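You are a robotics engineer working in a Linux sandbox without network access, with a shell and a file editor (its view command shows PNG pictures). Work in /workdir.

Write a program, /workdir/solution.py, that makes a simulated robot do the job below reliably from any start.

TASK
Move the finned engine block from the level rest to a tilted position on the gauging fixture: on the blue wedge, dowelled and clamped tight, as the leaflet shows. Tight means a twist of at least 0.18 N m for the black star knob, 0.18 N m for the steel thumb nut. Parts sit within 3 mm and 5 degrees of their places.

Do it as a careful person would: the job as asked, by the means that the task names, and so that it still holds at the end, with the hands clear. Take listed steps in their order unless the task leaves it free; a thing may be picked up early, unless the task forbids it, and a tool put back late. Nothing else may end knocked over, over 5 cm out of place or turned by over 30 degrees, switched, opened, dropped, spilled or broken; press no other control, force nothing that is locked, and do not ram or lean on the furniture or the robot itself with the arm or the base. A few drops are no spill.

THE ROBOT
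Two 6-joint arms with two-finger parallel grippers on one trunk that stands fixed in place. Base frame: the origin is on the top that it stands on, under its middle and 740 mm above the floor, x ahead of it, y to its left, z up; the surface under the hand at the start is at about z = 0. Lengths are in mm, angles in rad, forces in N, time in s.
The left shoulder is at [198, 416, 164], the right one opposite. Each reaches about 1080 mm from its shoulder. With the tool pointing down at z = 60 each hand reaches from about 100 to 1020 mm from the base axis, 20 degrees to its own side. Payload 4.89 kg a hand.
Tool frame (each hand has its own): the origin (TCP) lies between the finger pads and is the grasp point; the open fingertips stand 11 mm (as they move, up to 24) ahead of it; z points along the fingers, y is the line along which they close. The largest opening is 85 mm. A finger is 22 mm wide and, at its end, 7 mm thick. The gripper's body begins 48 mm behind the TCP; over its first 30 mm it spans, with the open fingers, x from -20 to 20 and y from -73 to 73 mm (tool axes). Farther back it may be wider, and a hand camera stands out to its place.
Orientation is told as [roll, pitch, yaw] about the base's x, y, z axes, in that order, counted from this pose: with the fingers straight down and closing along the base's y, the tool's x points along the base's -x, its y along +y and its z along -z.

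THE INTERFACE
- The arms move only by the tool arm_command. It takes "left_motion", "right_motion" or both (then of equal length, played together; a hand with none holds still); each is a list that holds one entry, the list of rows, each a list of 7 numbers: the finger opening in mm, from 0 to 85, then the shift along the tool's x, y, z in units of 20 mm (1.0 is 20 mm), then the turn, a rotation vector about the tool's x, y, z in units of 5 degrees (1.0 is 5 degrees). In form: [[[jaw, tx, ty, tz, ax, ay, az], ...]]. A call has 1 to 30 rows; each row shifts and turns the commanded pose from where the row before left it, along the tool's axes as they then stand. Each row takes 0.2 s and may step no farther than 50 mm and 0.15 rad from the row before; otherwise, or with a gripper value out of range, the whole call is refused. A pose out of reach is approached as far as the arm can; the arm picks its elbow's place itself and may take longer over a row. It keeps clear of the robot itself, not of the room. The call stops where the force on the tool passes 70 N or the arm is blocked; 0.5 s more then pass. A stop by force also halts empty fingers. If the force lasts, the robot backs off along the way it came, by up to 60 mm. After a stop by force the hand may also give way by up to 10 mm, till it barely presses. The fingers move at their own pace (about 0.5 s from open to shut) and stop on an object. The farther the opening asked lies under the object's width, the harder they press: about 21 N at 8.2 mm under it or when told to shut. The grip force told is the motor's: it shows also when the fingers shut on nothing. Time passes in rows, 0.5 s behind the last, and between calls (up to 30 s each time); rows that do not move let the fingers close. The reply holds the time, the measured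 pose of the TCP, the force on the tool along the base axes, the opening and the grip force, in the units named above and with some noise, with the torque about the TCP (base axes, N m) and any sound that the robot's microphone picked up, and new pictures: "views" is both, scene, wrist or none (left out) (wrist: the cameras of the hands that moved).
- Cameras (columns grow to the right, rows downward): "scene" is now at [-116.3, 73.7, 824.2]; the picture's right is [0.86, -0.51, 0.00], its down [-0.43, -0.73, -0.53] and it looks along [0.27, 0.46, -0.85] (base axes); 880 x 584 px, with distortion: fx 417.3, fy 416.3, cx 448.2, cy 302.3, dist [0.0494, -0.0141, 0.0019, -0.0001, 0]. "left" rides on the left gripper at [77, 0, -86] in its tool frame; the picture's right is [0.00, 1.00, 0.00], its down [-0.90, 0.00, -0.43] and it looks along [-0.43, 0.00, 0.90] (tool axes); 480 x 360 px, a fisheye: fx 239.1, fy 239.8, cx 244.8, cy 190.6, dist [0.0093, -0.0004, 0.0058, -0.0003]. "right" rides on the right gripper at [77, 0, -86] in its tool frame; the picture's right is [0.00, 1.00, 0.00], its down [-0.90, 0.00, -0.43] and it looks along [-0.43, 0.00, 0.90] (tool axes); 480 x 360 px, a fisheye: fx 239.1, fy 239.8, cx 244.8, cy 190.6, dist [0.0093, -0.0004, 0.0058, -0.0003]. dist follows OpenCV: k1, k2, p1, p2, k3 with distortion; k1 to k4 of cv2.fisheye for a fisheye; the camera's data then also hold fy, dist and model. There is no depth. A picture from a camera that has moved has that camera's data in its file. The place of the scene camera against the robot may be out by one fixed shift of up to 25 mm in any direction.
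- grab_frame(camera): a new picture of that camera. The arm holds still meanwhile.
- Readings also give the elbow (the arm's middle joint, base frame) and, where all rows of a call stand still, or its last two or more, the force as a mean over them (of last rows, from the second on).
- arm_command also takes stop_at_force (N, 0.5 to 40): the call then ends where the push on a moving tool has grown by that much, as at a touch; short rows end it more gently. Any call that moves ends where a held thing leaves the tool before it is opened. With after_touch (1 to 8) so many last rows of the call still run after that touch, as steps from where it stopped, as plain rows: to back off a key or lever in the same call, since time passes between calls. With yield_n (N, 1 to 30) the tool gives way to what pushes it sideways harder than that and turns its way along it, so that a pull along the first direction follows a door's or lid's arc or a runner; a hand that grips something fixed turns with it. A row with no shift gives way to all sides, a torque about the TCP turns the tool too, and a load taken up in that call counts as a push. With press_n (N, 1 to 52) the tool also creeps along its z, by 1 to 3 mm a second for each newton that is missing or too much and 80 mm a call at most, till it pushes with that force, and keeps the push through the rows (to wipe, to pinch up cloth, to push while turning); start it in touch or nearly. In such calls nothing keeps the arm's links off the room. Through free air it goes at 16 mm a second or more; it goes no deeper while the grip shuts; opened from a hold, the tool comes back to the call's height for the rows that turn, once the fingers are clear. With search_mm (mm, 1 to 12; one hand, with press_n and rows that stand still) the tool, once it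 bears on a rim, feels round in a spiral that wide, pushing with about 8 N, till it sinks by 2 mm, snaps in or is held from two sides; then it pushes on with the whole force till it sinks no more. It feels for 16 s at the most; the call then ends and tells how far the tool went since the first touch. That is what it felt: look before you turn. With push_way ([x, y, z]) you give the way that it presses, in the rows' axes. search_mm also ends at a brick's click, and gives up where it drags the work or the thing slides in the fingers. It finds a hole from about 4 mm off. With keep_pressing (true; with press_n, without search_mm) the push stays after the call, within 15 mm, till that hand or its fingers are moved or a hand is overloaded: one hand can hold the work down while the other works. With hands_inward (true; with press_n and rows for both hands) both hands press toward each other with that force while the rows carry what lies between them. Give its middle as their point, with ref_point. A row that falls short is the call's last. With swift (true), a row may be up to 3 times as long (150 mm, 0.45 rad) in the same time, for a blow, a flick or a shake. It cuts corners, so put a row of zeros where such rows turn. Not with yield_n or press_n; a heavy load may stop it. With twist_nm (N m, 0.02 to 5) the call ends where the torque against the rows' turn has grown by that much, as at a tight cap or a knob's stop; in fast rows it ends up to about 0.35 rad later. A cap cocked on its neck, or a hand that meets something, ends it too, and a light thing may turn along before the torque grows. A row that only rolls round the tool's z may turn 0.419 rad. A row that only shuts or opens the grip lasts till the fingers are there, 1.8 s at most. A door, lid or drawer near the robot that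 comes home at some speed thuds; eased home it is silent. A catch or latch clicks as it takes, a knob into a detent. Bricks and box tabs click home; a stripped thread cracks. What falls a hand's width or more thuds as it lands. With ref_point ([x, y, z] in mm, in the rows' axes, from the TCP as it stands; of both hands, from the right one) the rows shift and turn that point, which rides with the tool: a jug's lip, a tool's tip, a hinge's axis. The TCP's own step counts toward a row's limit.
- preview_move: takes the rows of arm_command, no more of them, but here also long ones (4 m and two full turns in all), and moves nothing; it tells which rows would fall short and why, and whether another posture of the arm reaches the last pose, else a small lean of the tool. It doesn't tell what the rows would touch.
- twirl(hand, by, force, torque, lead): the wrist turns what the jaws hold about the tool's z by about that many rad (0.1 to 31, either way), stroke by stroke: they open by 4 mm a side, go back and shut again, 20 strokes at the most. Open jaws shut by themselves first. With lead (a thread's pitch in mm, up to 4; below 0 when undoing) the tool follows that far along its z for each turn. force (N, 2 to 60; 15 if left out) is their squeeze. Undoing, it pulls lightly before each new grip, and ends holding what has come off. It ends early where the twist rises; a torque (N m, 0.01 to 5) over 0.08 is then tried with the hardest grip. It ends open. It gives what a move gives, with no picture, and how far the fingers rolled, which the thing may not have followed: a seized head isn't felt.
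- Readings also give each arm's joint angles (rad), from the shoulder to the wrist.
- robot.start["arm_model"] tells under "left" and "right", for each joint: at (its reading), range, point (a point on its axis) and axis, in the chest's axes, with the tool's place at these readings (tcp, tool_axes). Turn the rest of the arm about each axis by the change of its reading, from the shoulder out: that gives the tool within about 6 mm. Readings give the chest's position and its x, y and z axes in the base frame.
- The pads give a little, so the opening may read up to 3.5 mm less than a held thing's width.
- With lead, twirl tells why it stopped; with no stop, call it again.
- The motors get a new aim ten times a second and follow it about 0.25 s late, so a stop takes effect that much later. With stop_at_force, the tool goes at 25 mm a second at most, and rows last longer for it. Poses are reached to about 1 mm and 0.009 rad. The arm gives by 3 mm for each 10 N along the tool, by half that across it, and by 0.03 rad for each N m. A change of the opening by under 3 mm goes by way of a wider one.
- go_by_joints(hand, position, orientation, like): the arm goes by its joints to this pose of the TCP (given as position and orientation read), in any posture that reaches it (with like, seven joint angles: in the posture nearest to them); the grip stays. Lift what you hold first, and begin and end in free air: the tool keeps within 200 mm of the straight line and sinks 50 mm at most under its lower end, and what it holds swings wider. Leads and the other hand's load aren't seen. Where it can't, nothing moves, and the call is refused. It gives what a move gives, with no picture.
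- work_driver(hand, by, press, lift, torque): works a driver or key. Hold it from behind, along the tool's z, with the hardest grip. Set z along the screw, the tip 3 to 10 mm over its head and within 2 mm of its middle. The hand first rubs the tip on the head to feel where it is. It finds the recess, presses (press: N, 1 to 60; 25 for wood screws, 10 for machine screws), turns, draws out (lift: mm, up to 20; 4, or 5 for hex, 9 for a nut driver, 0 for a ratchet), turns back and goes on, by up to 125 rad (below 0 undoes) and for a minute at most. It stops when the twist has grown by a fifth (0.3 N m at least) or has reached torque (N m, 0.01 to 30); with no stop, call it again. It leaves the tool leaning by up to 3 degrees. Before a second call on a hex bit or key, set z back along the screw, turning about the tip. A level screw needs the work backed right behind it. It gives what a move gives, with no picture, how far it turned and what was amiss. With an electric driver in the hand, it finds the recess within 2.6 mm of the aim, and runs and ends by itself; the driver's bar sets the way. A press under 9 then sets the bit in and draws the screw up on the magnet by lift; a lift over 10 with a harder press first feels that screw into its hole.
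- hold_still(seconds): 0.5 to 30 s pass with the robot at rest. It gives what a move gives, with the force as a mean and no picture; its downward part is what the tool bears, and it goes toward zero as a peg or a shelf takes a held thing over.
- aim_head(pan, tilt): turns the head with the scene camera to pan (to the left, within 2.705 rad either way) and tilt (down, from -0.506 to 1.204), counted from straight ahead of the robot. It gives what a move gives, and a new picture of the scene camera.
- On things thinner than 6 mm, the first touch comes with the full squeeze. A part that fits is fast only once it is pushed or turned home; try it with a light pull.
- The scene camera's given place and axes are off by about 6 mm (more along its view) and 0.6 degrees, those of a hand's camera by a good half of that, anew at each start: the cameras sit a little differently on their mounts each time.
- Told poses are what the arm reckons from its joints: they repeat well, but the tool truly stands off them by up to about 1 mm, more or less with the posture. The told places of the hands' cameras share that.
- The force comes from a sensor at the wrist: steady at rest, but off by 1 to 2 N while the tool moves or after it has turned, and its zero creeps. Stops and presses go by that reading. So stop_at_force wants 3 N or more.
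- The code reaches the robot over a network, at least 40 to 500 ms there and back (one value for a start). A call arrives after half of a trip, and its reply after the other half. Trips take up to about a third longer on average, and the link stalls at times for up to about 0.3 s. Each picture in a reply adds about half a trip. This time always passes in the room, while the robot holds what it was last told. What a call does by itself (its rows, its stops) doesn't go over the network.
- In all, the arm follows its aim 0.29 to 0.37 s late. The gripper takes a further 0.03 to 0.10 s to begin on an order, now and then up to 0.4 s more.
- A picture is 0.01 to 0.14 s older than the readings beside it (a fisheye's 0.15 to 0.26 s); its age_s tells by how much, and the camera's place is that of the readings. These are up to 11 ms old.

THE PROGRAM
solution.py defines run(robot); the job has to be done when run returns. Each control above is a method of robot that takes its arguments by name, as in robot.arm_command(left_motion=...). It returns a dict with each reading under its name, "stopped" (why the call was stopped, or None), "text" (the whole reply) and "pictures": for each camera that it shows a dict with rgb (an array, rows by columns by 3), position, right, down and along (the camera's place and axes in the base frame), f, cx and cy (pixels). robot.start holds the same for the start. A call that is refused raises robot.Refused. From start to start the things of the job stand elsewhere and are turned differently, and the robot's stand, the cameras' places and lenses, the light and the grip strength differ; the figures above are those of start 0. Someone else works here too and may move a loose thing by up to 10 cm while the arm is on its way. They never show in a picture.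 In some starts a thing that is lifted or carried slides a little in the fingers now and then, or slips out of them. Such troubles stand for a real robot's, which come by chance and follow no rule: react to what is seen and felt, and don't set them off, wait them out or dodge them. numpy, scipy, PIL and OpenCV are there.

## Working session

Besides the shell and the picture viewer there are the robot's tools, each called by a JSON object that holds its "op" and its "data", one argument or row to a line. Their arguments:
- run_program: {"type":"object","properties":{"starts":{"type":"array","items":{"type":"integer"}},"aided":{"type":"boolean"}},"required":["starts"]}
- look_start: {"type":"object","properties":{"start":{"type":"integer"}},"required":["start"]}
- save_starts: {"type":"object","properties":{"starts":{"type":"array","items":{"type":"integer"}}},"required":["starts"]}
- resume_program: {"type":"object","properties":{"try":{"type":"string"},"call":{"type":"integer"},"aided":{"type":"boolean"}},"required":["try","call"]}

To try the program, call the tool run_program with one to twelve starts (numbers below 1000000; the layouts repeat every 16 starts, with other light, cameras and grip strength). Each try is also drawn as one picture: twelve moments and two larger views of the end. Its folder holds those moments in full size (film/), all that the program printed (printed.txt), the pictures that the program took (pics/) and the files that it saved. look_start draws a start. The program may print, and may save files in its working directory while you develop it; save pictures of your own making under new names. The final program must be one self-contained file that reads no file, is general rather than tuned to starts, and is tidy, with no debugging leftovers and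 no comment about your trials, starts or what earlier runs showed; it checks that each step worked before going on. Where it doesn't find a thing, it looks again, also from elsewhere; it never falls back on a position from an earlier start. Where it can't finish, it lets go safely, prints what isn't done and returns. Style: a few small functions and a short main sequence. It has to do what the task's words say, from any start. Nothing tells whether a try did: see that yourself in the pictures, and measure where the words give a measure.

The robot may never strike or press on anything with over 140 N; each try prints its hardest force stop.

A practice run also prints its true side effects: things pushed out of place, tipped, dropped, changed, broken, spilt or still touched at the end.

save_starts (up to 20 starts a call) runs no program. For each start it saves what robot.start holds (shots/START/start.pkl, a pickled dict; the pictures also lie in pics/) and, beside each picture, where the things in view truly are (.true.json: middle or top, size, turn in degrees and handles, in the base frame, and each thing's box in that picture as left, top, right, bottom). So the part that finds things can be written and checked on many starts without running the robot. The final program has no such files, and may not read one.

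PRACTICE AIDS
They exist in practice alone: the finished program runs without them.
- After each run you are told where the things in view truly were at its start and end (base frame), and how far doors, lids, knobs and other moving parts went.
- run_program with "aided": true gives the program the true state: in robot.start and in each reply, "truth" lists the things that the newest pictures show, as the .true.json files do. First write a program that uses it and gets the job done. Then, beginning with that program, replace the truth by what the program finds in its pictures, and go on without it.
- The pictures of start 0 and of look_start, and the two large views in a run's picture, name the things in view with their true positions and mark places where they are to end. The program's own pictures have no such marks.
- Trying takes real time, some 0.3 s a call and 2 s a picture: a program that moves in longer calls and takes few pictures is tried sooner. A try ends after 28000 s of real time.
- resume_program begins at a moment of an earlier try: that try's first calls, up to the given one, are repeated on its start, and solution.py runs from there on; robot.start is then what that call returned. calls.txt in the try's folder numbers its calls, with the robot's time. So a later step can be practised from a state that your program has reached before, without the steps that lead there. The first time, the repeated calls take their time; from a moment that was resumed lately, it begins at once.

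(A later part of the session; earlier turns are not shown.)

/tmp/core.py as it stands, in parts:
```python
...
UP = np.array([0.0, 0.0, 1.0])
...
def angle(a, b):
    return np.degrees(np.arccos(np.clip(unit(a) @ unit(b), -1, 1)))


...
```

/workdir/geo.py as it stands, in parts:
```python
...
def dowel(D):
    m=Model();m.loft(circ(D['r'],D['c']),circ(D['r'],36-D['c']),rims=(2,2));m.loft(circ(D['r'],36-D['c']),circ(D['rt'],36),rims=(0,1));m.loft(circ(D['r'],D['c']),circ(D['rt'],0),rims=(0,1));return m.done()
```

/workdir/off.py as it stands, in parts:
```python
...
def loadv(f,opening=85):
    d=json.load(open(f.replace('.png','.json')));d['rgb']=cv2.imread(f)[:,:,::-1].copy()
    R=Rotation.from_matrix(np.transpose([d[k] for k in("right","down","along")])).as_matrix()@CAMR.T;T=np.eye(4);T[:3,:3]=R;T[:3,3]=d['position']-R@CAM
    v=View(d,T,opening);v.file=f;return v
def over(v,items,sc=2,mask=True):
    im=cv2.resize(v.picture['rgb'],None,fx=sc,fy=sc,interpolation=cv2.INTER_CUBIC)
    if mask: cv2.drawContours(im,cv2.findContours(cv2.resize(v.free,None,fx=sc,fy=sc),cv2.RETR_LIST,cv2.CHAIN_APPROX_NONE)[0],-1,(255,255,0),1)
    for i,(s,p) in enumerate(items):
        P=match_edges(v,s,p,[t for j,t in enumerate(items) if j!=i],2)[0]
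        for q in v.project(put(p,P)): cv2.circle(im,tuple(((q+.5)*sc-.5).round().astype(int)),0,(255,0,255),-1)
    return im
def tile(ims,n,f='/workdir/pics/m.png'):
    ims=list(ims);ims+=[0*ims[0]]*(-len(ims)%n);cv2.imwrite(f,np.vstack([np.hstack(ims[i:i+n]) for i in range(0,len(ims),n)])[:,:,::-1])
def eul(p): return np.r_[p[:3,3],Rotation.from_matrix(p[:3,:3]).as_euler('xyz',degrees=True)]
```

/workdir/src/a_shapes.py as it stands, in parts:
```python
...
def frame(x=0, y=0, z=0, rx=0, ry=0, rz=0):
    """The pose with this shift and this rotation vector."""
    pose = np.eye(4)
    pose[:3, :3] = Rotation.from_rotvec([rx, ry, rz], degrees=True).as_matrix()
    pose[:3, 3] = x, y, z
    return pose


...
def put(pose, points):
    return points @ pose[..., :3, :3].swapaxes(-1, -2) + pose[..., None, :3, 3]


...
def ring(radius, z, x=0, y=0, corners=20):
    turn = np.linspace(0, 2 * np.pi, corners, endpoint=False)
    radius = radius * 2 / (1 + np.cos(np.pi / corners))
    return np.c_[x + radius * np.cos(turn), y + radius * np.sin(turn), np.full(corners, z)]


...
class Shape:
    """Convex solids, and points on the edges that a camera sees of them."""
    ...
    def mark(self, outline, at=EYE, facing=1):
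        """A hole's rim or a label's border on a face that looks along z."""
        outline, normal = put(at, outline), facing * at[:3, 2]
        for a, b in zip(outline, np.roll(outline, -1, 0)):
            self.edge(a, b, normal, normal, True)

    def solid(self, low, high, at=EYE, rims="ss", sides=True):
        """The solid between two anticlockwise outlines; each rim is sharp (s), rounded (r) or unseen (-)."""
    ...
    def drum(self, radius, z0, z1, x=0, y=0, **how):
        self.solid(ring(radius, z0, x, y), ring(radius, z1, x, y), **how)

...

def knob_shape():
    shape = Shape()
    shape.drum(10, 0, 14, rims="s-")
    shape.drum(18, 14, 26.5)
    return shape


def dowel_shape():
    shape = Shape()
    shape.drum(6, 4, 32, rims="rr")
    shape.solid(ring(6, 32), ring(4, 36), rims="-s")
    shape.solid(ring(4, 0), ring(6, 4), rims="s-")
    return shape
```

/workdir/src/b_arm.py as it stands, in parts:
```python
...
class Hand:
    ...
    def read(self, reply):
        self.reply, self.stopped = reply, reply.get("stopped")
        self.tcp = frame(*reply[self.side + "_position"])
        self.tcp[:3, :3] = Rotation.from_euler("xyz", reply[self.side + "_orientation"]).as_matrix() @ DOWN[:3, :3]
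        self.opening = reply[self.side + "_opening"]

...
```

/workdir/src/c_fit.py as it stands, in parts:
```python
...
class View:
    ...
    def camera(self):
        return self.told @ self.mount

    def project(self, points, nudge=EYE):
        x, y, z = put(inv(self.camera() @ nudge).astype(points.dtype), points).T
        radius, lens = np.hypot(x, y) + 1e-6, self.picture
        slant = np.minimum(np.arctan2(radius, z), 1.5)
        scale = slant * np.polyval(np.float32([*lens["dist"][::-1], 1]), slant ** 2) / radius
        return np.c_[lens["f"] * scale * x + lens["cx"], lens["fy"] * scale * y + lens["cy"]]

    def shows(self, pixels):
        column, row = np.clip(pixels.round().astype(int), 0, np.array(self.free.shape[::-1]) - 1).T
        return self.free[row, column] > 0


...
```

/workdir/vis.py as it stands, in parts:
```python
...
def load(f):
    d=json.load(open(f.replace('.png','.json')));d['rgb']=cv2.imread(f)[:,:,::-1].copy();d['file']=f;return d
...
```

```bash
cd /workdir && cat summ.py; head -c 700 shots/0/pics/000_scene.true.json; python3 -c "
import pickle;m=pickle.load(open('shots/0/start.pkl','rb'))['arm_model']['left'];print(m)"; python3 summ.py | cut -c1-330
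```

```text
import json,glob,pickle,sys
for s in range(16):
    seen={}
    for c in ['scene','left','right']:
        for t in json.load(open(f'shots/{s}/pics/000_{c}.true.json'))['things']:
            seen[(t['name'],tuple(t['centre']))]=t
    d=pickle.load(open(f'shots/{s}/start.pkl','rb'))
    print('---',s,d['left_position'],d['right_position'],d['head pan, tilt'],d['pictures']['scene']['position'], d['chest position'])
    for k,t in sorted(seen.items()):
        if t['name'] in('hinge pin','nylon washer','flanged bush','red locking cap'): continue
        print('  ',{a:b for a,b in t.items() if a!='box'})
{"time_s": 0.0, "things": [{"name": "blue tilt wedge", "centre": [260.0, 187.0, 50.0], "size": [180.0, 56.0, 170.0], "yaw": -90.0, "tilt": 20, "foot_top_z": [-61.0, 160.0], "box": [537, 346, 622, 438]}, {"name": "steel dowel", "centre": [388.0, 710.0, 18.0], "size": [12.0, 12.0, 36.0], "yaw": -152.0, "tilt": 0, "foot_top_z": [0.0, 36.0]}, {"name": "steel dowel", "centre": [359.0, 919.0, 18.0], "size": [12.0, 12.0, 36.0], "yaw": -111.0, "tilt": 0, "foot_top_z": [0.0, 36.0], "box": [440, 158, 444, 171]}, {"name": "finned engine block", "centre": [187.0, 635.0, 49.0], "size": [100.0, 56.0, 78.0], "yaw": 42.0, "tilt": 11, "foot_top_z": [0.0, 97.0], "box": [423, 227, 459, 269]}, {"name": "brass c{'at': [-1.54392, 0.05027, 0.0, 1.7544, 1.80397, 1.5708, -1.54444], 'range': [[-2.96706, 2.96706], [-1.65806, 1.95477], [0.0, 0.0], [0.03491, 2.86234], [-1.15192, 4.76475], [-2.96706, 2.96706], [-3.05433, 3.05433]], 'point': [[60.0, 420.0, 0.0], [197.9, 416.3, 0.0], [197.9, 416.3, 0.0], [67.6, 441.2, 424.5], [77.8, 822.4, 333.6], [204.8, 818.9, 333.6], [207.5, 918.8, 233.5]], 'axis': [[0.0, 0.0, -1.0], [-0.9996, 0.0269, 0.0], [0.0, 0.0, 0.0], [-0.9996, 0.0269, 0.0], [0.9996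, -0.0269, 0.0], [0.0269, 0.9996, -0.0009], [-0.0001, 0.0009, 1.0]], 'slides': [False, False, False, False, False, False, False], 'tcp': [207.5, 918.7, 91.5], 'tool_axes': [[-1.0, 0.0006, -0.0001], [0.0006, 1.0, -0.0009], [0.0001, -0.0009, -1.0]]}
--- 0 [207.7, 918.7, 255.4] [387.7, 25.5, 321.3] [1.035, 1.007] [-116.3   73.7  824.2] [0.2, -0.1, 164.0]
   {'name': 'black star knob', 'centre': [411.0, 653.0, 13.0], 'size': [39.0, 39.0, 26.0], 'yaw': -5.0, 'tilt': 0, 'foot_top_z': [0.0, 27.0]}
   {'name': 'blue tilt wedge', 'centre': [260.0, 187.0, 50.0], 'size': [180.0, 56.0, 170.0], 'yaw': -90.0, 'tilt': 20, 'foot_top_z': [-61.0, 160.0]}
   {'name': 'brass clamp disc', 'centre': [176.0, 858.0, 8.0], 'size': [50.0, 50.0, 15.0], 'yaw': 133.0, 'tilt': 0, 'foot_top_z': [0.0, 15.0]}
   {'name': 'dowel holder', 'centre': [330.0, 840.0, 8.0], 'size': [90.0, 34.0, 16.0], 'yaw': -90.0, 'tilt': 0, 'foot_top_z': [0.0, 16.0]}
   {'name': 'finned engine block', 'centre': [187.0, 635.0, 49.0], 'size': [100.0, 56.0, 78.0], 'yaw': 42.0, 'tilt': 11, 'foot_top_z': [0.0, 97.0]}
   {'name': 'peg board', 'centre': [320.0, -115.0, 13.0], 'size': [220.0, 200.0, 26.0], 'yaw': -90.0, 'tilt': 0, 'foot_top_z': [0.0, 26.0]}
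   {'name': 'steel dowel', 'centre': [359.0, 919.0, 18.0], 'size': [12.0, 12.0, 36.0], 'yaw': -111.0, 'tilt': 0, 'foot_top_z': [0.0, 36.0]}
   {'name': 'steel dowel', 'centre': [388.0, 710.0, 18.0], 'size': [12.0, 12.0, 36.0], 'yaw': -152.0, 'tilt': 0, 'foot_top_z': [0.0, 36.0]}
   {'name': 'steel thumb nut', 'centre': [429.0, 890.0, 9.0], 'size': [30.0, 30.0, 18.0], 'yaw': 172.0, 'tilt': 0, 'foot_top_z': [0.0, 18.0]}
--- 1 [207.8, 916.1, 321.0] [473.0, 42.9, 284.1] [0.846, 1.147] [-112.    54.4  813.1] [0.1, -0.1, 163.9]
   {'name': 'black star knob', 'centre': [156.0, 908.0, 13.0], 'size': [39.0, 39.0, 26.0], 'yaw': 110.0, 'tilt': 0, 'foot_top_z': [0.0, 27.0]}
   {'name': 'blue tilt wedge', 'centre': [260.0, 187.0, 50.0], 'size': [180.0, 56.0, 170.0], 'yaw': -90.0, 'tilt': 20, 'foot_top_z': [-61.0, 160.0]}
   {'name': 'brass clamp disc', 'centre': [421.0, 641.0, 8.0], 'size': [50.0, 50.0, 15.0], 'yaw': -38.0, 'tilt': 0, 'foot_top_z': [0.0, 15.0]}
   {'name': 'dowel holder', 'centre': [330.0, 840.0, 8.0], 'size': [90.0, 34.0, 16.0], 'yaw': -90.0, 'tilt': 0, 'foot_top_z': [0.0, 16.0]}
   {'name': 'finned engine block', 'centre': [231.0, 825.0, 28.0], 'size': [100.0, 56.0, 78.0], 'yaw': 39.0, 'tilt': 90, 'foot_top_z': [0.0, 56.0]}
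   {'name': 'peg board', 'centre': [320.0, -115.0, 13.0], 'size': [220.0, 200.0, 26.0], 'yaw': -90.0, 'tilt': 0, 'foot_top_z': [0.0, 26.0]}
   {'name': 'red tilt wedge', 'centre': [365.0, 194.0, 58.0], 'size': [188.0, 56.0, 149.0], 'yaw': -90.0, 'tilt': 10, 'foot_top_z': [-32.0, 147.0]}
   {'name': 'steel dowel', 'centre': [451.0, 708.0, 18.0], 'size': [12.0, 12.0, 36.0], 'yaw': 122.0, 'tilt': 0, 'foot_top_z': [0.0, 36.0]}
   {'name': 'steel dowel', 'centre': [496.0, 904.0, 18.0], 'size': [12.0, 12.0, 36.0], 'yaw': 91.0, 'tilt': 0, 'foot_top_z': [0.0, 36.0]}
   {'name': 'steel thumb nut', 'centre': [256.0, 890.0, 9.0], 'size': [30.0, 30.0, 18.0], 'yaw': -83.0, 'tilt': 0, 'foot_top_z': [0.0, 18.0]}
--- 2 [208.2, 915.5, 282.7] [475.1, 1.8, 292.5] [1.04, 0.956] [-114.5   77.7  828.7] [0.0, -0.1, 164.1]
   {'name': 'black star knob', 'centre': [504.0, 749.0, 13.0], 'size': [39.0, 39.0, 26.0], 'yaw': 162.0, 'tilt': 0, 'foot_top_z': [0.0, 27.0]}
   {'name': 'blue tilt wedge', 'centre': [260.0, 187.0, 50.0], 'size': [180.0, 56.0, 170.0], 'yaw': -90.0, 'tilt': 20, 'foot_top_z': [-61.0, 160.0]}
   {'name': 'brass clamp disc', 'centre': [205.0, 791.0, 8.0], 'size': [50.0, 50.0, 15.0], 'yaw': 100.0, 'tilt': 0, 'foot_top_z': [0.0, 15.0]}
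   {'name': 'dowel holder', 'centre': [330.0, 840.0, 8.0], 'size': [90.0, 34.0, 16.0], 'yaw': -90.0, 'tilt': 0, 'foot_top_z': [0.0, 16.0]}
   {'name': 'finned engine block', 'centre': [384.0, 658.0, 39.0], 'size': [100.0, 56.0, 78.0], 'yaw': 87.0, 'tilt': 0, 'foot_top_z': [0.0, 78.0]}
   {'name': 'peg board', 'centre': [320.0, -115.0, 13.0], 'size': [220.0, 200.0, 26.0], 'yaw': -90.0, 'tilt': 0, 'foot_top_z': [0.0, 26.0]}
   {'name': 'red tilt wedge', 'centre': [365.0, 194.0, 58.0], 'size': [188.0, 56.0, 149.0], 'yaw': -90.0, 'tilt': 10, 'foot_top_z': [-32.0, 147.0]}
   {'name': 'steel dowel', 'centre': [163.0, 714.0, 18.0], 'size': [12.0, 12.0, 36.0], 'yaw': -36.0, 'tilt': 0, 'foot_top_z': [0.0, 36.0]}
   {'name': 'steel dowel', 'centre': [195.0, 674.0, 18.0], 'size': [12.0, 12.0, 36.0], 'yaw': 22.0, 'tilt': 0, 'foot_top_z': [0.0, 36.0]}
   {'name': 'steel thumb nut', 'centre': [193.0, 894.0, 9.0], 'size': [30.0, 30.0, 18.0], 'yaw': -135.0, 'tilt': 0, 'foot_top_z': [0.0, 18.0]}
--- 3 [349.9, 899.6, 354.1] [387.0, 36.5, 313.4] [0.881, 1.047] [-107.7   63.4  820.9] [-0.1, 0.1, 164.0]
   {'name': 'black star knob', 'centre': [84.0, 720.0, 13.0], 'size': [39.0, 39.0, 26.0], 'yaw': -105.0, 'tilt': 0, 'foot_top_z': [0.0, 27.0]}
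   {'name': 'blue tilt wedge', 'centre': [260.0, 187.0, 50.0], 'size': [180.0, 56.0, 170.0], 'yaw': -90.0, 'tilt': 20, 'foot_top_z': [-61.0, 160.0]}
   {'name': 'brass clamp disc', 'centre': [403.0, 949.0, 8.0], 'size': [50.0, 50.0, 15.0], 'yaw': 78.0, 'tilt': 0, 'foot_top_z': [0.0, 15.0]}
   {'name': 'finned engine block', 'centre': [280.0, 692.0, 63.0], 'size': [100.0, 56.0, 78.0], 'yaw': 142.0, 'tilt': 0, 'foot_top_z': [24.0, 102.0]}
   {'name': 'peg board', 'centre': [320.0, -115.0, 13.0], 'size': [220.0, 200.0, 26.0], 'yaw': -90.0, 'tilt': 0, 'foot_top_z': [0.0, 26.0]}
   {'name': 'red tilt wedge', 'centre': [365.0, 194.0, 58.0], 'size': [188.0, 56.0, 149.0], 'yaw': -90.0, 'tilt': 10, 'foot_top_z': [-32.0, 147.0]}
   {'name': 'steel dowel', 'centre': [189.0, 632.0, 18.0], 'size': [12.0, 12.0, 36.0], 'yaw': 123.0, 'tilt': 0, 'foot_top_z': [0.0, 36.0]}
   {'name': 'steel dowel', 'centre': [222.0, 800.0, 18.0], 'size': [12.0, 12.0, 36.0], 'yaw': -53.0, 'tilt': 0, 'foot_top_z': [0.0, 36.0]}
   {'name': 'steel thumb nut', 'centre': [187.0, 870.0, 9.0], 'size': [30.0, 30.0, 18.0], 'yaw': 82.0, 'tilt': 0, 'foot_top_z': [0.0, 18.0]}
--- 4 [345.0, 840.3, 293.3] [473.3, 38.0, 275.8] [0.735, 0.967] [-93.7  59.8 827.8] [-0.0, -0.2, 164.0]
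   {'name': 'black star knob', 'centre': [170.0, 624.0, 13.0], 'size': [39.0, 39.0, 26.0], 'yaw': 51.0, 'tilt': 0, 'foot_top_z': [0.0, 27.0]}
   {'name': 'blue tilt wedge', 'centre': [260.0, 187.0, 50.0], 'size': [180.0, 56.0, 170.0], 'yaw': -90.0, 'tilt': 20, 'foot_top_z': [-61.0, 160.0]}
   {'name': 'brass clamp disc', 'centre': [158.0, 776.0, 8.0], 'size': [50.0, 50.0, 15.0], 'yaw': -163.0, 'tilt': 0, 'foot_top_z': [0.0, 15.0]}
   {'name': 'dowel holder', 'centre': [330.0, 840.0, 8.0], 'size': [90.0, 34.0, 16.0], 'yaw': -90.0, 'tilt': 0, 'foot_top_z': [0.0, 16.0]}
   {'name': 'finned engine block', 'centre': [261.0, 454.0, 55.0], 'size': [100.0, 56.0, 78.0], 'yaw': -68.0, 'tilt': 0, 'foot_top_z': [16.0, 94.0]}
   {'name': 'peg board', 'centre': [320.0, -115.0, 13.0], 'size': [220.0, 200.0, 26.0], 'yaw': -90.0, 'tilt': 0, 'foot_top_z': [0.0, 26.0]}
   {'name': 'red tilt wedge', 'centre': [365.0, 194.0, 58.0], 'size': [188.0, 56.0, 149.0], 'yaw': -90.0, 'tilt': 10, 'foot_top_z': [-32.0, 147.0]}
   {'name': 'steel dowel', 'centre': [96.0, 815.0, 18.0], 'size': [12.0, 12.0, 36.0], 'yaw': -149.0, 'tilt': 0, 'foot_top_z': [0.0, 36.0]}
   {'name': 'steel dowel', 'centre': [167.0, 551.0, 18.0], 'size': [12.0, 12.0, 36.0], 'yaw': -80.0, 'tilt': 0, 'foot_top_z': [0.0, 36.0]}
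   {'name': 'steel thumb nut', 'centre': [499.0, 737.0, 9.0], 'size': [30.0, 30.0, 18.0], 'yaw': 52.0, 'tilt': 0, 'foot_top_z': [0.0, 18.0]}
--- 5 [346.1, 843.8, 339.8] [388.3, 22.7, 323.3] [0.955, 0.941] [-107.1   74.5  830.1] [0.1, -0.1, 164.0]
   {'name': 'black star knob', 'centre': [519.0, 921.0, 13.0], 'size': [39.0, 39.0, 26.0], 'yaw': -7.0, 'tilt': 0, 'foot_top_z': [0.0, 27.0]}
   {'name': 'blue tilt wedge', 'centre': [260.0, 187.0, 50.0], 'size': [180.0, 56.0, 170.0], 'yaw': -90.0, 'tilt': 20, 'foot_top_z': [-61.0, 160.0]}
   {'name': 'brass clamp disc', 'centre': [99.0, 656.0, 8.0], 'size': [50.0, 50.0, 15.0], 'yaw': -73.0, 'tilt': 0, 'foot_top_z': [0.0, 15.0]}
   {'name': 'dowel holder', 'centre': [330.0, 840.0, 8.0], 'size': [90.0, 34.0, 16.0], 'yaw': -90.0, 'tilt': 0, 'foot_top_z': [0.0, 16.0]}
   {'name': 'finned engine block', 'centre': [243.0, 480.0, 55.0], 'size': [100.0, 56.0, 78.0], 'yaw': 60.0, 'tilt': 0, 'foot_top_z': [16.0, 94.0]}
   {'name': 'peg board', 'centre': [320.0, -115.0, 13.0], 'size': [220.0, 200.0, 26.0], 'yaw': -90.0, 'tilt': 0, 'foot_top_z': [0.0, 26.0]}
   {'name': 'steel dowel', 'centre': [399.0, 1041.0, 18.0], 'size': [12.0, 12.0, 36.0], 'yaw': 149.0, 'tilt': 0, 'foot_top_z': [0.0, 36.0]}
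   {'name': 'steel dowel', 'centre': [445.0, 631.0, 18.0], 'size': [12.0, 12.0, 36.0], 'yaw': -90.0, 'tilt': 0, 'foot_top_z': [0.0, 36.0]}
   {'name': 'steel thumb nut', 'centre': [242.0, 867.0, 9.0], 'size': [30.0, 30.0, 18.0], 'yaw': -52.0, 'tilt': 0, 'foot_top_z': [0.0, 18.0]}
--- 6 [207.2, 920.4, 297.1] [473.8, 32.3, 250.1] [0.798, 1.122] [-107.6   53.7  815. ] [-0.0, -0.1, 163.9]
   {'name': 'black star knob', 'centre': [301.0, 848.0, 13.0], 'size': [39.0, 39.0, 26.0], 'yaw': 117.0, 'tilt': 0, 'foot_top_z': [0.0, 27.0]}
   {'name': 'blue tilt wedge', 'centre': [210.0, 187.0, 50.0], 'size': [180.0, 56.0, 170.0], 'yaw': -90.0, 'tilt': 20, 'foot_top_z': [-61.0, 160.0]}
   {'name': 'brass clamp disc', 'centre': [75.0, 765.0, 8.0], 'size': [50.0, 50.0, 15.0], 'yaw': -72.0, 'tilt': 0, 'foot_top_z': [0.0, 15.0]}
   {'name': 'dowel holder', 'centre': [341.0, 752.0, 8.0], 'size': [90.0, 34.0, 16.0], 'yaw': -78.0, 'tilt': 0, 'foot_top_z': [0.0, 16.0]}
   {'name': 'finned engine block', 'centre': [441.0, 760.0, 28.0], 'size': [100.0, 56.0, 78.0], 'yaw': -86.0, 'tilt': 90, 'foot_top_z': [0.0, 56.0]}
   {'name': 'peg board', 'centre': [270.0, -115.0, 13.0], 'size': [220.0, 200.0, 26.0], 'yaw': -90.0, 'tilt': 0, 'foot_top_z': [0.0, 26.0]}
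   {'name': 'red tilt wedge', 'centre': [315.0, 194.0, 58.0], 'size': [188.0, 56.0, 149.0], 'yaw': -90.0, 'tilt': 10, 'foot_top_z': [-32.0, 147.0]}
   {'name': 'steel dowel', 'centre': [226.0, 963.0, 18.0], 'size': [12.0, 12.0, 36.0], 'yaw': 96.0, 'tilt': 0, 'foot_top_z': [0.0, 36.0]}
   {'name': 'steel dowel', 'centre': [389.0, 600.0, 18.0], 'size': [12.0, 12.0, 36.0], 'yaw': 68.0, 'tilt': 0, 'foot_top_z': [0.0, 36.0]}
   {'name': 'steel thumb nut', 'centre': [504.0, 825.0, 9.0], 'size': [30.0, 30.0, 18.0], 'yaw': 38.0, 'tilt': 0, 'foot_top_z': [0.0, 18.0]}
--- 7 [208.2, 914.5, 317.7] [467.0, 87.1, 334.7] [0.733, 0.995] [-95.5  58.  825.3] [0.1, 0.1, 163.9]
   {'name': 'black star knob', 'centre': [53.0, 703.0, 13.0], 'size': [39.0, 39.0, 26.0], 'yaw': 7.0, 'tilt': 0, 'foot_top_z': [0.0, 27.0]}
   {'name': 'blue tilt wedge', 'centre': [260.0, 187.0, 50.0], 'size': [180.0, 56.0, 170.0], 'yaw': -90.0, 'tilt': 20, 'foot_top_z': [-61.0, 160.0]}
   {'name': 'brass clamp disc', 'centre': [403.0, 929.0, 8.0], 'size': [50.0, 50.0, 15.0], 'yaw': 101.0, 'tilt': 0, 'foot_top_z': [0.0, 15.0]}
   {'name': 'dowel holder', 'centre': [330.0, 840.0, 8.0], 'size': [90.0, 34.0, 16.0], 'yaw': -90.0, 'tilt': 0, 'foot_top_z': [0.0, 16.0]}
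   {'name': 'finned engine block', 'centre': [319.0, 512.0, 55.0], 'size': [100.0, 56.0, 78.0], 'yaw': -69.0, 'tilt': 0, 'foot_top_z': [16.0, 94.0]}
   {'name': 'peg board', 'centre': [320.0, -115.0, 13.0], 'size': [220.0, 200.0, 26.0], 'yaw': -90.0, 'tilt': 0, 'foot_top_z': [0.0, 26.0]}
   {'name': 'red tilt wedge', 'centre': [365.0, 194.0, 58.0], 'size': [188.0, 56.0, 149.0], 'yaw': -90.0, 'tilt': 10, 'foot_top_z': [-32.0, 147.0]}
   {'name': 'steel dowel', 'centre': [248.0, 983.0, 18.0], 'size': [12.0, 12.0, 36.0], 'yaw': 92.0, 'tilt': 0, 'foot_top_z': [0.0, 36.0]}
   {'name': 'steel dowel', 'centre': [358.0, 772.0, 18.0], 'size': [12.0, 12.0, 36.0], 'yaw': -174.0, 'tilt': 0, 'foot_top_z': [0.0, 36.0]}
   {'name': 'steel thumb nut', 'centre': [169.0, 654.0, 9.0], 'size': [30.0, 30.0, 18.0], 'yaw': 152.0, 'tilt': 0, 'foot_top_z': [0.0, 18.0]}
--- 8 [346.5, 845.3, 306.2] [381.5, 73.6, 359.1] [0.588, 0.897] [-81.1  52.6 834.1] [0.2, 0.1, 164.0]
   {'name': 'black star knob', 'centre': [137.0, 773.0, 13.0], 'size': [39.0, 39.0, 26.0], 'yaw': 111.0, 'tilt': 0, 'foot_top_z': [0.0, 27.0]}
   {'name': 'blue tilt wedge', 'centre': [260.0, 187.0, 50.0], 'size': [180.0, 56.0, 170.0], 'yaw': -90.0, 'tilt': 20, 'foot_top_z': [-61.0, 160.0]}
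   {'name': 'brass clamp disc', 'centre': [403.0, 910.0, 8.0], 'size': [50.0, 50.0, 15.0], 'yaw': 147.0, 'tilt': 0, 'foot_top_z': [0.0, 15.0]}
   {'name': 'dowel holder', 'centre': [330.0, 840.0, 8.0], 'size': [90.0, 34.0, 16.0], 'yaw': -90.0, 'tilt': 0, 'foot_top_z': [0.0, 16.0]}
   {'name': 'finned engine block', 'centre': [260.0, 488.0, 55.0], 'size': [100.0, 56.0, 78.0], 'yaw': 0.0, 'tilt': 0, 'foot_top_z': [16.0, 94.0]}
   {'name': 'leaflet', 'centre': [501.0, 604.0, 133.0], 'size': [420.0, 193.0, 265.0], 'yaw': -94.0, 'tilt': 0, 'foot_top_z': [0.0, 265.0]}
   {'name': 'red tilt wedge', 'centre': [365.0, 194.0, 58.0], 'size': [188.0, 56.0, 149.0], 'yaw': -90.0, 'tilt': 10, 'foot_top_z': [-32.0, 147.0]}
   {'name': 'steel dowel', 'centre': [73.0, 735.0, 18.0], 'size': [12.0, 12.0, 36.0], 'yaw': -146.0, 'tilt': 0, 'foot_top_z': [0.0, 36.0]}
   {'name': 'steel dowel', 'centre': [356.0, 622.0, 18.0], 'size': [12.0, 12.0, 36.0], 'yaw': -174.0, 'tilt': 0, 'foot_top_z': [0.0, 36.0]}
   {'name': 'steel thumb nut', 'centre': [374.0, 982.0, 9.0], 'size': [30.0, 30.0, 18.0], 'yaw': 61.0, 'tilt': 0, 'foot_top_z': [0.0, 18.0]}
--- 9 [206.8, 924.7, 276.1] [384.5, 54.9, 288.9] [1.044, 1.068] [-119.7   69.2  819.1] [0.1, 0.0, 163.9]
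   {'name': 'black star knob', 'centre': [432.0, 758.0, 13.0], 'size': [39.0, 39.0, 26.0], 'yaw': 123.0, 'tilt': 0, 'foot_top_z': [0.0, 27.0]}
   {'name': 'blue tilt wedge', 'centre': [260.0, 187.0, 50.0], 'size': [180.0, 56.0, 170.0], 'yaw': -90.0, 'tilt': 20, 'foot_top_z': [-61.0, 160.0]}
   {'name': 'brass clamp disc', 'centre': [204.0, 891.0, 8.0], 'size': [50.0, 50.0, 15.0], 'yaw': -13.0, 'tilt': 0, 'foot_top_z': [0.0, 15.0]}
   {'name': 'dowel holder', 'centre': [330.0, 840.0, 8.0], 'size': [90.0, 34.0, 16.0], 'yaw': -90.0, 'tilt': 0, 'foot_top_z': [0.0, 16.0]}
   {'name': 'finned engine block', 'centre': [321.0, 515.0, 55.0], 'size': [100.0, 56.0, 78.0], 'yaw': -45.0, 'tilt': 0, 'foot_top_z': [16.0, 94.0]}
   {'name': 'peg board', 'centre': [320.0, -115.0, 13.0], 'size': [220.0, 200.0, 26.0], 'yaw': -90.0, 'tilt': 0, 'foot_top_z': [0.0, 26.0]}
   {'name': 'red tilt wedge', 'centre': [365.0, 194.0, 58.0], 'size': [188.0, 56.0, 149.0], 'yaw': -90.0, 'tilt': 10, 'foot_top_z': [-32.0, 147.0]}
   {'name': 'steel dowel', 'centre': [173.0, 700.0, 18.0], 'size': [12.0, 12.0, 36.0], 'yaw': 168.0, 'tilt': 0, 'foot_top_z': [0.0, 36.0]}
   {'name': 'steel dowel', 'centre': [389.0, 626.0, 18.0], 'size': [12.0, 12.0, 36.0], 'yaw': 67.0, 'tilt': 0, 'foot_top_z': [0.0, 36.0]}
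   {'name': 'steel thumb nut', 'centre': [482.0, 966.0, 9.0], 'size': [30.0, 30.0, 18.0], 'yaw': -21.0, 'tilt': 0, 'foot_top_z': [0.0, 18.0]}
--- 10 [207.9, 920.7, 304.9] [387.1, 38.1, 322.4] [0.745, 0.944] [-93.   61.8 829.8] [0.1, -0.1, 163.9]
   {'name': 'black star knob', 'centre': [186.0, 787.0, 13.0], 'size': [39.0, 39.0, 26.0], 'yaw': 80.0, 'tilt': 0, 'foot_top_z': [0.0, 27.0]}
   {'name': 'blue tilt wedge', 'centre': [260.0, 187.0, 50.0], 'size': [180.0, 56.0, 170.0], 'yaw': -90.0, 'tilt': 20, 'foot_top_z': [-61.0, 160.0]}
   {'name': 'brass clamp disc', 'centre': [430.0, 608.0, 8.0], 'size': [50.0, 50.0, 15.0], 'yaw': 159.0, 'tilt': 0, 'foot_top_z': [0.0, 15.0]}
   {'name': 'dowel holder', 'centre': [330.0, 840.0, 8.0], 'size': [90.0, 34.0, 16.0], 'yaw': -90.0, 'tilt': 0, 'foot_top_z': [0.0, 16.0]}
   {'name': 'finned engine block', 'centre': [272.0, 934.0, 39.0], 'size': [100.0, 56.0, 78.0], 'yaw': 92.0, 'tilt': 0, 'foot_top_z': [0.0, 78.0]}
   {'name': 'peg board', 'centre': [320.0, -115.0, 13.0], 'size': [220.0, 200.0, 26.0], 'yaw': -90.0, 'tilt': 0, 'foot_top_z': [0.0, 26.0]}
   {'name': 'red tilt wedge', 'centre': [365.0, 194.0, 58.0], 'size': [188.0, 56.0, 149.0], 'yaw': -90.0, 'tilt': 10, 'foot_top_z': [-32.0, 147.0]}
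   {'name': 'steel dowel', 'centre': [123.0, 593.0, 18.0], 'size': [12.0, 12.0, 36.0], 'yaw': -66.0, 'tilt': 0, 'foot_top_z': [0.0, 36.0]}
   {'name': 'steel dowel', 'centre': [379.0, 550.0, 6.0], 'size': [12.0, 12.0, 36.0], 'yaw': 102.0, 'tilt': 90, 'foot_top_z': [-1.0, 13.0]}
   {'name': 'steel thumb nut', 'centre': [102.0, 656.0, 9.0], 'size': [30.0, 30.0, 18.0], 'yaw': 8.0, 'tilt': 0, 'foot_top_z': [0.0, 18.0]}
--- 11 [207.9, 912.3, 353.2] [474.3, 27.1, 280.5] [0.522, 1.154] [-97.8  35.8 812.6] [-0.0, -0.0, 163.9]
   {'name': 'black star knob', 'centre': [314.0, 949.0, 13.0], 'size': [39.0, 39.0, 26.0], 'yaw': 8.0, 'tilt': 0, 'foot_top_z': [0.0, 27.0]}
   {'name': 'blue tilt wedge', 'centre': [260.0, 187.0, 50.0], 'size': [180.0, 56.0, 170.0], 'yaw': -90.0, 'tilt': 20, 'foot_top_z': [-61.0, 160.0]}
   {'name': 'brass clamp disc', 'centre': [134.0, 625.0, 8.0], 'size': [50.0, 50.0, 15.0], 'yaw': -137.0, 'tilt': 0, 'foot_top_z': [0.0, 15.0]}
   {'name': 'finned engine block', 'centre': [383.0, 481.0, 46.0], 'size': [100.0, 56.0, 78.0], 'yaw': -80.0, 'tilt': 21, 'foot_top_z': [0.0, 93.0]}
   {'name': 'peg board', 'centre': [320.0, -115.0, 13.0], 'size': [220.0, 200.0, 26.0], 'yaw': -90.0, 'tilt': 0, 'foot_top_z': [0.0, 26.0]}
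   {'name': 'red tilt wedge', 'centre': [365.0, 194.0, 58.0], 'size': [188.0, 56.0, 149.0], 'yaw': -90.0, 'tilt': 10, 'foot_top_z': [-32.0, 147.0]}
   {'name': 'steel dowel', 'centre': [248.0, 897.0, 18.0], 'size': [12.0, 12.0, 36.0], 'yaw': 103.0, 'tilt': 0, 'foot_top_z': [0.0, 36.0]}
   {'name': 'steel dowel', 'centre': [397.0, 680.0, 18.0], 'size': [12.0, 12.0, 36.0], 'yaw': -76.0, 'tilt': 0, 'foot_top_z': [0.0, 36.0]}
   {'name': 'steel thumb nut', 'centre': [395.0, 609.0, 9.0], 'size': [30.0, 30.0, 18.0], 'yaw': -148.0, 'tilt': 0, 'foot_top_z': [0.0, 18.0]}
--- 12 [206.2, 928.5, 326.4] [386.8, 38.2, 357.3] [0.548, 1.105] [-94.5  40.  816.3] [-0.1, 0.1, 164.2]
   {'name': 'black star knob', 'centre': [436.0, 809.0, 13.0], 'size': [39.0, 39.0, 26.0], 'yaw': -120.0, 'tilt': 0, 'foot_top_z': [0.0, 27.0]}
   {'name': 'blue tilt wedge', 'centre': [260.0, 187.0, 50.0], 'size': [180.0, 56.0, 170.0], 'yaw': -90.0, 'tilt': 20, 'foot_top_z': [-61.0, 160.0]}
   {'name': 'brass clamp disc', 'centre': [402.0, 916.0, 8.0], 'size': [50.0, 50.0, 15.0], 'yaw': -147.0, 'tilt': 0, 'foot_top_z': [0.0, 15.0]}
   {'name': 'dowel holder', 'centre': [330.0, 840.0, 8.0], 'size': [90.0, 34.0, 16.0], 'yaw': -90.0, 'tilt': 0, 'foot_top_z': [0.0, 16.0]}
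   {'name': 'finned engine block', 'centre': [419.0, 679.0, 28.0], 'size': [100.0, 56.0, 78.0], 'yaw': -79.0, 'tilt': 90, 'foot_top_z': [0.0, 56.0]}
   {'name': 'red tilt wedge', 'centre': [365.0, 194.0, 58.0], 'size': [188.0, 56.0, 149.0], 'yaw': -90.0, 'tilt': 10, 'foot_top_z': [-32.0, 147.0]}
   {'name': 'steel dowel', 'centre': [143.0, 648.0, 18.0], 'size': [12.0, 12.0, 36.0], 'yaw': -68.0, 'tilt': 0, 'foot_top_z': [0.0, 36.0]}
   {'name': 'steel dowel', 'centre': [336.0, 928.0, 18.0], 'size': [12.0, 12.0, 36.0], 'yaw': 142.0, 'tilt': 0, 'foot_top_z': [0.0, 36.0]}
   {'name': 'steel thumb nut', 'centre': [121.0, 596.0, 9.0], 'size': [30.0, 30.0, 18.0], 'yaw': 114.0, 'tilt': 0, 'foot_top_z': [0.0, 18.0]}
--- 13 [207.3, 915.8, 276.3] [473.8, 30.9, 297.6] [0.902, 1.058] [-109.7   63.7  820. ] [-0.0, -0.0, 163.9]
   {'name': 'black star knob', 'centre': [426.0, 805.0, 13.0], 'size': [39.0, 39.0, 26.0], 'yaw': -85.0, 'tilt': 0, 'foot_top_z': [0.0, 27.0]}
   {'name': 'blue tilt wedge', 'centre': [260.0, 187.0, 50.0], 'size': [180.0, 56.0, 170.0], 'yaw': -90.0, 'tilt': 20, 'foot_top_z': [-61.0, 160.0]}
   {'name': 'brass clamp disc', 'centre': [402.0, 629.0, 8.0], 'size': [50.0, 50.0, 15.0], 'yaw': -28.0, 'tilt': 0, 'foot_top_z': [0.0, 15.0]}
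   {'name': 'dowel holder', 'centre': [330.0, 840.0, 8.0], 'size': [90.0, 34.0, 16.0], 'yaw': -90.0, 'tilt': 0, 'foot_top_z': [0.0, 16.0]}
   {'name': 'finned engine block', 'centre': [334.0, 475.0, 55.0], 'size': [100.0, 56.0, 78.0], 'yaw': -27.0, 'tilt': 0, 'foot_top_z': [16.0, 94.0]}
   {'name': 'peg board', 'centre': [320.0, -115.0, 13.0], 'size': [220.0, 200.0, 26.0], 'yaw': -90.0, 'tilt': 0, 'foot_top_z': [0.0, 26.0]}
   {'name': 'red tilt wedge', 'centre': [365.0, 194.0, 58.0], 'size': [188.0, 56.0, 149.0], 'yaw': -90.0, 'tilt': 10, 'foot_top_z': [-32.0, 147.0]}
   {'name': 'steel dowel', 'centre': [226.0, 891.0, 18.0], 'size': [12.0, 12.0, 36.0], 'yaw': -44.0, 'tilt': 0, 'foot_top_z': [0.0, 36.0]}
   {'name': 'steel dowel', 'centre': [329.0, 945.0, 18.0], 'size': [12.0, 12.0, 36.0], 'yaw': -92.0, 'tilt': 0, 'foot_top_z': [0.0, 36.0]}
   {'name': 'steel thumb nut', 'centre': [228.0, 784.0, 9.0], 'size': [30.0, 30.0, 18.0], 'yaw': -145.0, 'tilt': 0, 'foot_top_z': [0.0, 18.0]}
--- 14 [207.6, 914.8, 317.2] [473.2, 30.8, 255.4] [0.635, 1.058] [-94.8  48.2 820. ] [0.0, 0.1, 164.1]
   {'name': 'black star knob', 'centre': [405.0, 632.0, 13.0], 'size': [39.0, 39.0, 26.0], 'yaw': 180.0, 'tilt': 0, 'foot_top_z': [0.0, 27.0]}
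   {'name': 'blue tilt wedge', 'centre': [260.0, 187.0, 50.0], 'size': [180.0, 56.0, 170.0], 'yaw': -90.0, 'tilt': 20, 'foot_top_z': [-61.0, 160.0]}
   {'name': 'brass clamp disc', 'centre': [380.0, 953.0, 8.0], 'size': [50.0, 50.0, 15.0], 'yaw': -175.0, 'tilt': 0, 'foot_top_z': [0.0, 15.0]}
   {'name': 'dowel holder', 'centre': [330.0, 840.0, 8.0], 'size': [90.0, 34.0, 16.0], 'yaw': -90.0, 'tilt': 0, 'foot_top_z': [0.0, 16.0]}
   {'name': 'finned engine block', 'centre': [243.0, 525.0, 55.0], 'size': [100.0, 56.0, 78.0], 'yaw': -58.0, 'tilt': 0, 'foot_top_z': [16.0, 94.0]}
   {'name': 'peg board', 'centre': [320.0, -115.0, 13.0], 'size': [220.0, 200.0, 26.0], 'yaw': -90.0, 'tilt': 0, 'foot_top_z': [0.0, 26.0]}
   {'name': 'red tilt wedge', 'centre': [365.0, 194.0, 58.0], 'size': [188.0, 56.0, 149.0], 'yaw': -90.0, 'tilt': 10, 'foot_top_z': [-32.0, 147.0]}
   {'name': 'steel dowel', 'centre': [221.0, 936.0, 18.0], 'size': [12.0, 12.0, 36.0], 'yaw': 37.0, 'tilt': 0, 'foot_top_z': [0.0, 36.0]}
   {'name': 'steel dowel', 'centre': [248.0, 856.0, 18.0], 'size': [12.0, 12.0, 36.0], 'yaw': -146.0, 'tilt': 0, 'foot_top_z': [0.0, 36.0]}
   {'name': 'steel thumb nut', 'centre': [129.0, 693.0, 9.0], 'size': [30.0, 30.0, 18.0], 'yaw': -114.0, 'tilt': 0, 'foot_top_z': [0.0, 18.0]}
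--- 15 [208.3, 914.3, 346.8] [473.7, 32.2, 277.7] [0.216, 1.045] [-79.7  17.6 821. ] [0.1, -0.0, 164.1]
   {'name': 'bearing box', 'centre': [190.0, 1005.0, 8.0], 'size': [75.0, 50.0, 16.0], 'yaw': -87.0, 'tilt': 0, 'foot_top_z': [0.0, 16.0]}
   {'name': 'black star knob', 'centre': [470.0, 487.0, 13.0], 'size': [39.0, 39.0, 26.0], 'yaw': 170.0, 'tilt': 0, 'foot_top_z': [0.0, 27.0]}
   {'name': 'blue mailer right inner wall', 'centre': [190.0, 1131.0, 2.0], 'handles': [[190.0, 1103.0, 2.0]], 'moves': 'turns', 'axis': [-1.0, 0.0, 0.0], 'pivot': [190.0, 1167.0, 2.0], 'now': 0.0, 'shut_open': [90.0, 0.0]}
   {'name': 'blue mailer right wall top', 'centre': [190.0, 1170.0, 2.0], 'moves': 'turns', 'axis': [-1.0, 0.0, 0.0], 'pivot': [190.0, 1174.0, 2.0], 'now': 0.0, 'shut_open': [90.0, 0.0]}
   {'name': 'blue tilt wedge', 'centre': [260.0, -213.0, 50.0], 'size': [180.0, 56.0, 170.0], 'yaw': -90.0, 'tilt': 20, 'foot_top_z': [-61.0, 160.0]}
   {'name': 'brass clamp disc', 'centre': [97.0, 244.0, 8.0], 'size': [50.0, 50.0, 15.0], 'yaw': -161.0, 'tilt': 0, 'foot_top_z': [0.0, 15.0]}
   {'name': 'finned engine block', 'centre': [281.0, 473.0, 49.0], 'size': [100.0, 56.0, 78.0], 'yaw': -142.0, 'tilt': 11, 'foot_top_z': [0.0, 99.0]}
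   {'name': 'leaflet', 'centre': [614.0, 139.0, 133.0], 'size': [420.0, 193.0, 265.0], 'yaw': -90.0, 'tilt': 0, 'foot_top_z': [0.0, 265.0]}
   {'name': 'red tilt wedge', 'centre': [365.0, -206.0, 58.0], 'size': [188.0, 56.0, 149.0], 'yaw': -90.0, 'tilt': 10, 'foot_top_z': [-32.0, 147.0]}
   {'name': 'steel dowel', 'centre': [286.0, 558.0, 18.0], 'size': [12.0, 12.0, 36.0], 'yaw': 63.0, 'tilt': 0, 'foot_top_z': [0.0, 36.0]}
   {'name': 'steel dowel', 'centre': [397.0, 193.0, 18.0], 'size': [12.0, 12.0, 36.0], 'yaw': 47.0, 'tilt': 0, 'foot_top_z': [0.0, 36.0]}
   {'name': 'steel thumb nut', 'centre': [427.0, 264.0, 9.0], 'size': [30.0, 30.0, 18.0], 'yaw': 146.0, 'tilt': 0, 'foot_top_z': [0.0, 18.0]}
```

```bash
cd /workdir && cat > exp/truth.py <<'E'
"truth of the 16 layouts as poses (offline only); needs src a"
import json
def truth_of(s):
    seen={}
    for c in ['scene','left','right']:
        for t in json.load(open(f'/workdir/shots/{s%16}/pics/000_{c}.true.json'))['things']: seen[(t['name'],tuple(t['centre']))]=t
    out={}
    for (n,c),t in sorted(seen.items()): out.setdefault(n.split()[-1] if 'wedge' not in n else n.split()[0],[]).append((np.array(c),t.get('yaw',0),t.get('tilt',0)))
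    return out
E
ls runs/005_start15/pics runs/006_start10/pics | head -5; python3 - <<'E'
import os;os.chdir('/workdir')
exec(open('off.py').read())
# closest views of the knob
C=[]
for d,k in(('005_start15',(470,487,20)),('006_start10',(186,787,20)),('006_start1',(156,908,20))):
    for f in sorted(glob.glob(f'runs/{d}/pics/*left.png')):
        v=loadv(f);q=v.project(np.array([k],float));
        if v.shows(q)[0]: C.append((norm(v.camera()[:3,3]-k),f,q[0],angle(v.camera()[:3,3]-k,UP)))
C.sort(key=lambda c:c[0]);ims=[]
for r,f,q,a in C[:8]:
    print(int(r),f,int(a));im=cv2.getRectSubPix(cv2.imread(f),(90,90),tuple(map(float,q)))[:,:,::-1];ims.append(cv2.resize((255*(im/255)**.45).astype(np.uint8),None,fx=3.5,fy=3.5,interpolation=cv2.INTER_CUBIC))
tile(ims,4)
E
```

```text
runs/005_start15/pics:
000_left.json
000_left.png
000_right.json
000_right.png
136 runs/006_start1/pics/024_left.png 7
143 runs/006_start10/pics/044_left.png 5
167 runs/006_start10/pics/023_left.png 32
172 runs/006_start10/pics/049_left.png 49
202 runs/006_start10/pics/013_left.png 50
210 runs/006_start1/pics/029_left.png 58
218 runs/006_start1/pics/003_left.png 30
236 runs/006_start10/pics/008_left.png 37
```

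View /workdir/pics/m.png

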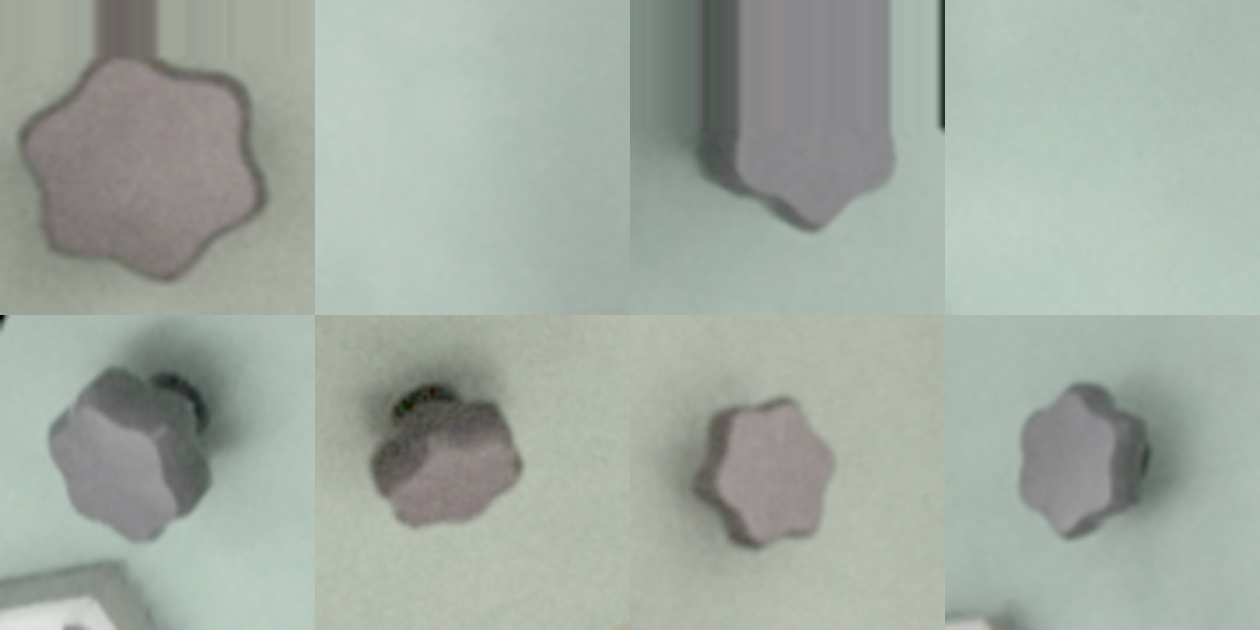

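```bash
cd /workdir && python3 - <<'E'
s=open('src/a_shapes.py').read()
a=s.index('def knob_shape');b=s.index('def dowel_shape')
s=s[:a]+'''def knob_shape():
    shape = Shape()
    star = ring(1, 0, corners=24) * (18 + 1.5 * np.cos(np.arange(24) * np.pi / 2))[:, None]
    shape.drum(11, 0, 14, rims="s-")
    shape.solid(star + 14 * UP, star + 26.5 * UP)
    shape.mark(ring(4.5, 0), facing=-1)
    return shape


'''+s[b:]
open('src/a_shapes.py','w').write(s)
E
python3 - <<'E'
import os;os.chdir('/workdir')
exec(open('off.py').read())
K=knob_shape();ims=[]
for fs,k in((['024','029','003'],(156,908)),):
  V=[loadv(f'runs/006_start1/pics/{f}_left.png') for f in fs]
  for v in V:
    R=[fit(K,frame(*k,rz=t),[v],(8,8,.01,.01,.01,15),reaches=(10,6,4,3,2,1.5)) for t in (0,20,40)];p,sc=max(R,key=lambda r:r[1]);print(eul(p),sc)
    q=v.project(put(p,np.array([[0,0,15.]])))[0];ims.append(cv2.getRectSubPix((255*(over(v,[(K,p)],4,False)/255)**.5).astype(np.uint8),(330,330),tuple(map(float,q*4))))
v=loadv('runs/006_start10/pics/013_left.png');R=[fit(K,frame(186,787,rz=t),[v],(8,8,.01,.01,.01,15),reaches=(10,6,4,3,2,1.5)) for t in (0,20,40)];p,sc=max(R,key=lambda r:r[1]);print(eul(p),sc)
q=v.project(put(p,np.array([[0,0,15.]])))[0];ims.append(cv2.getRectSubPix((255*(over(v,[(K,p)],4,False)/255)**.5).astype(np.uint8),(330,330),tuple(map(float,q*4))))
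tile(ims,4)
E
```

```text
[154.12 906.72   0.    -0.    -0.    20.37] 0.5603758096694946
[159.82 902.58  -0.     0.    -0.    21.84] 0.49183714389801025
[158.79 904.32  -0.     0.    -0.    20.68] 0.7478429079055786
[181.05 778.84   0.     0.     0.    -8.56] 0.46941015124320984
```

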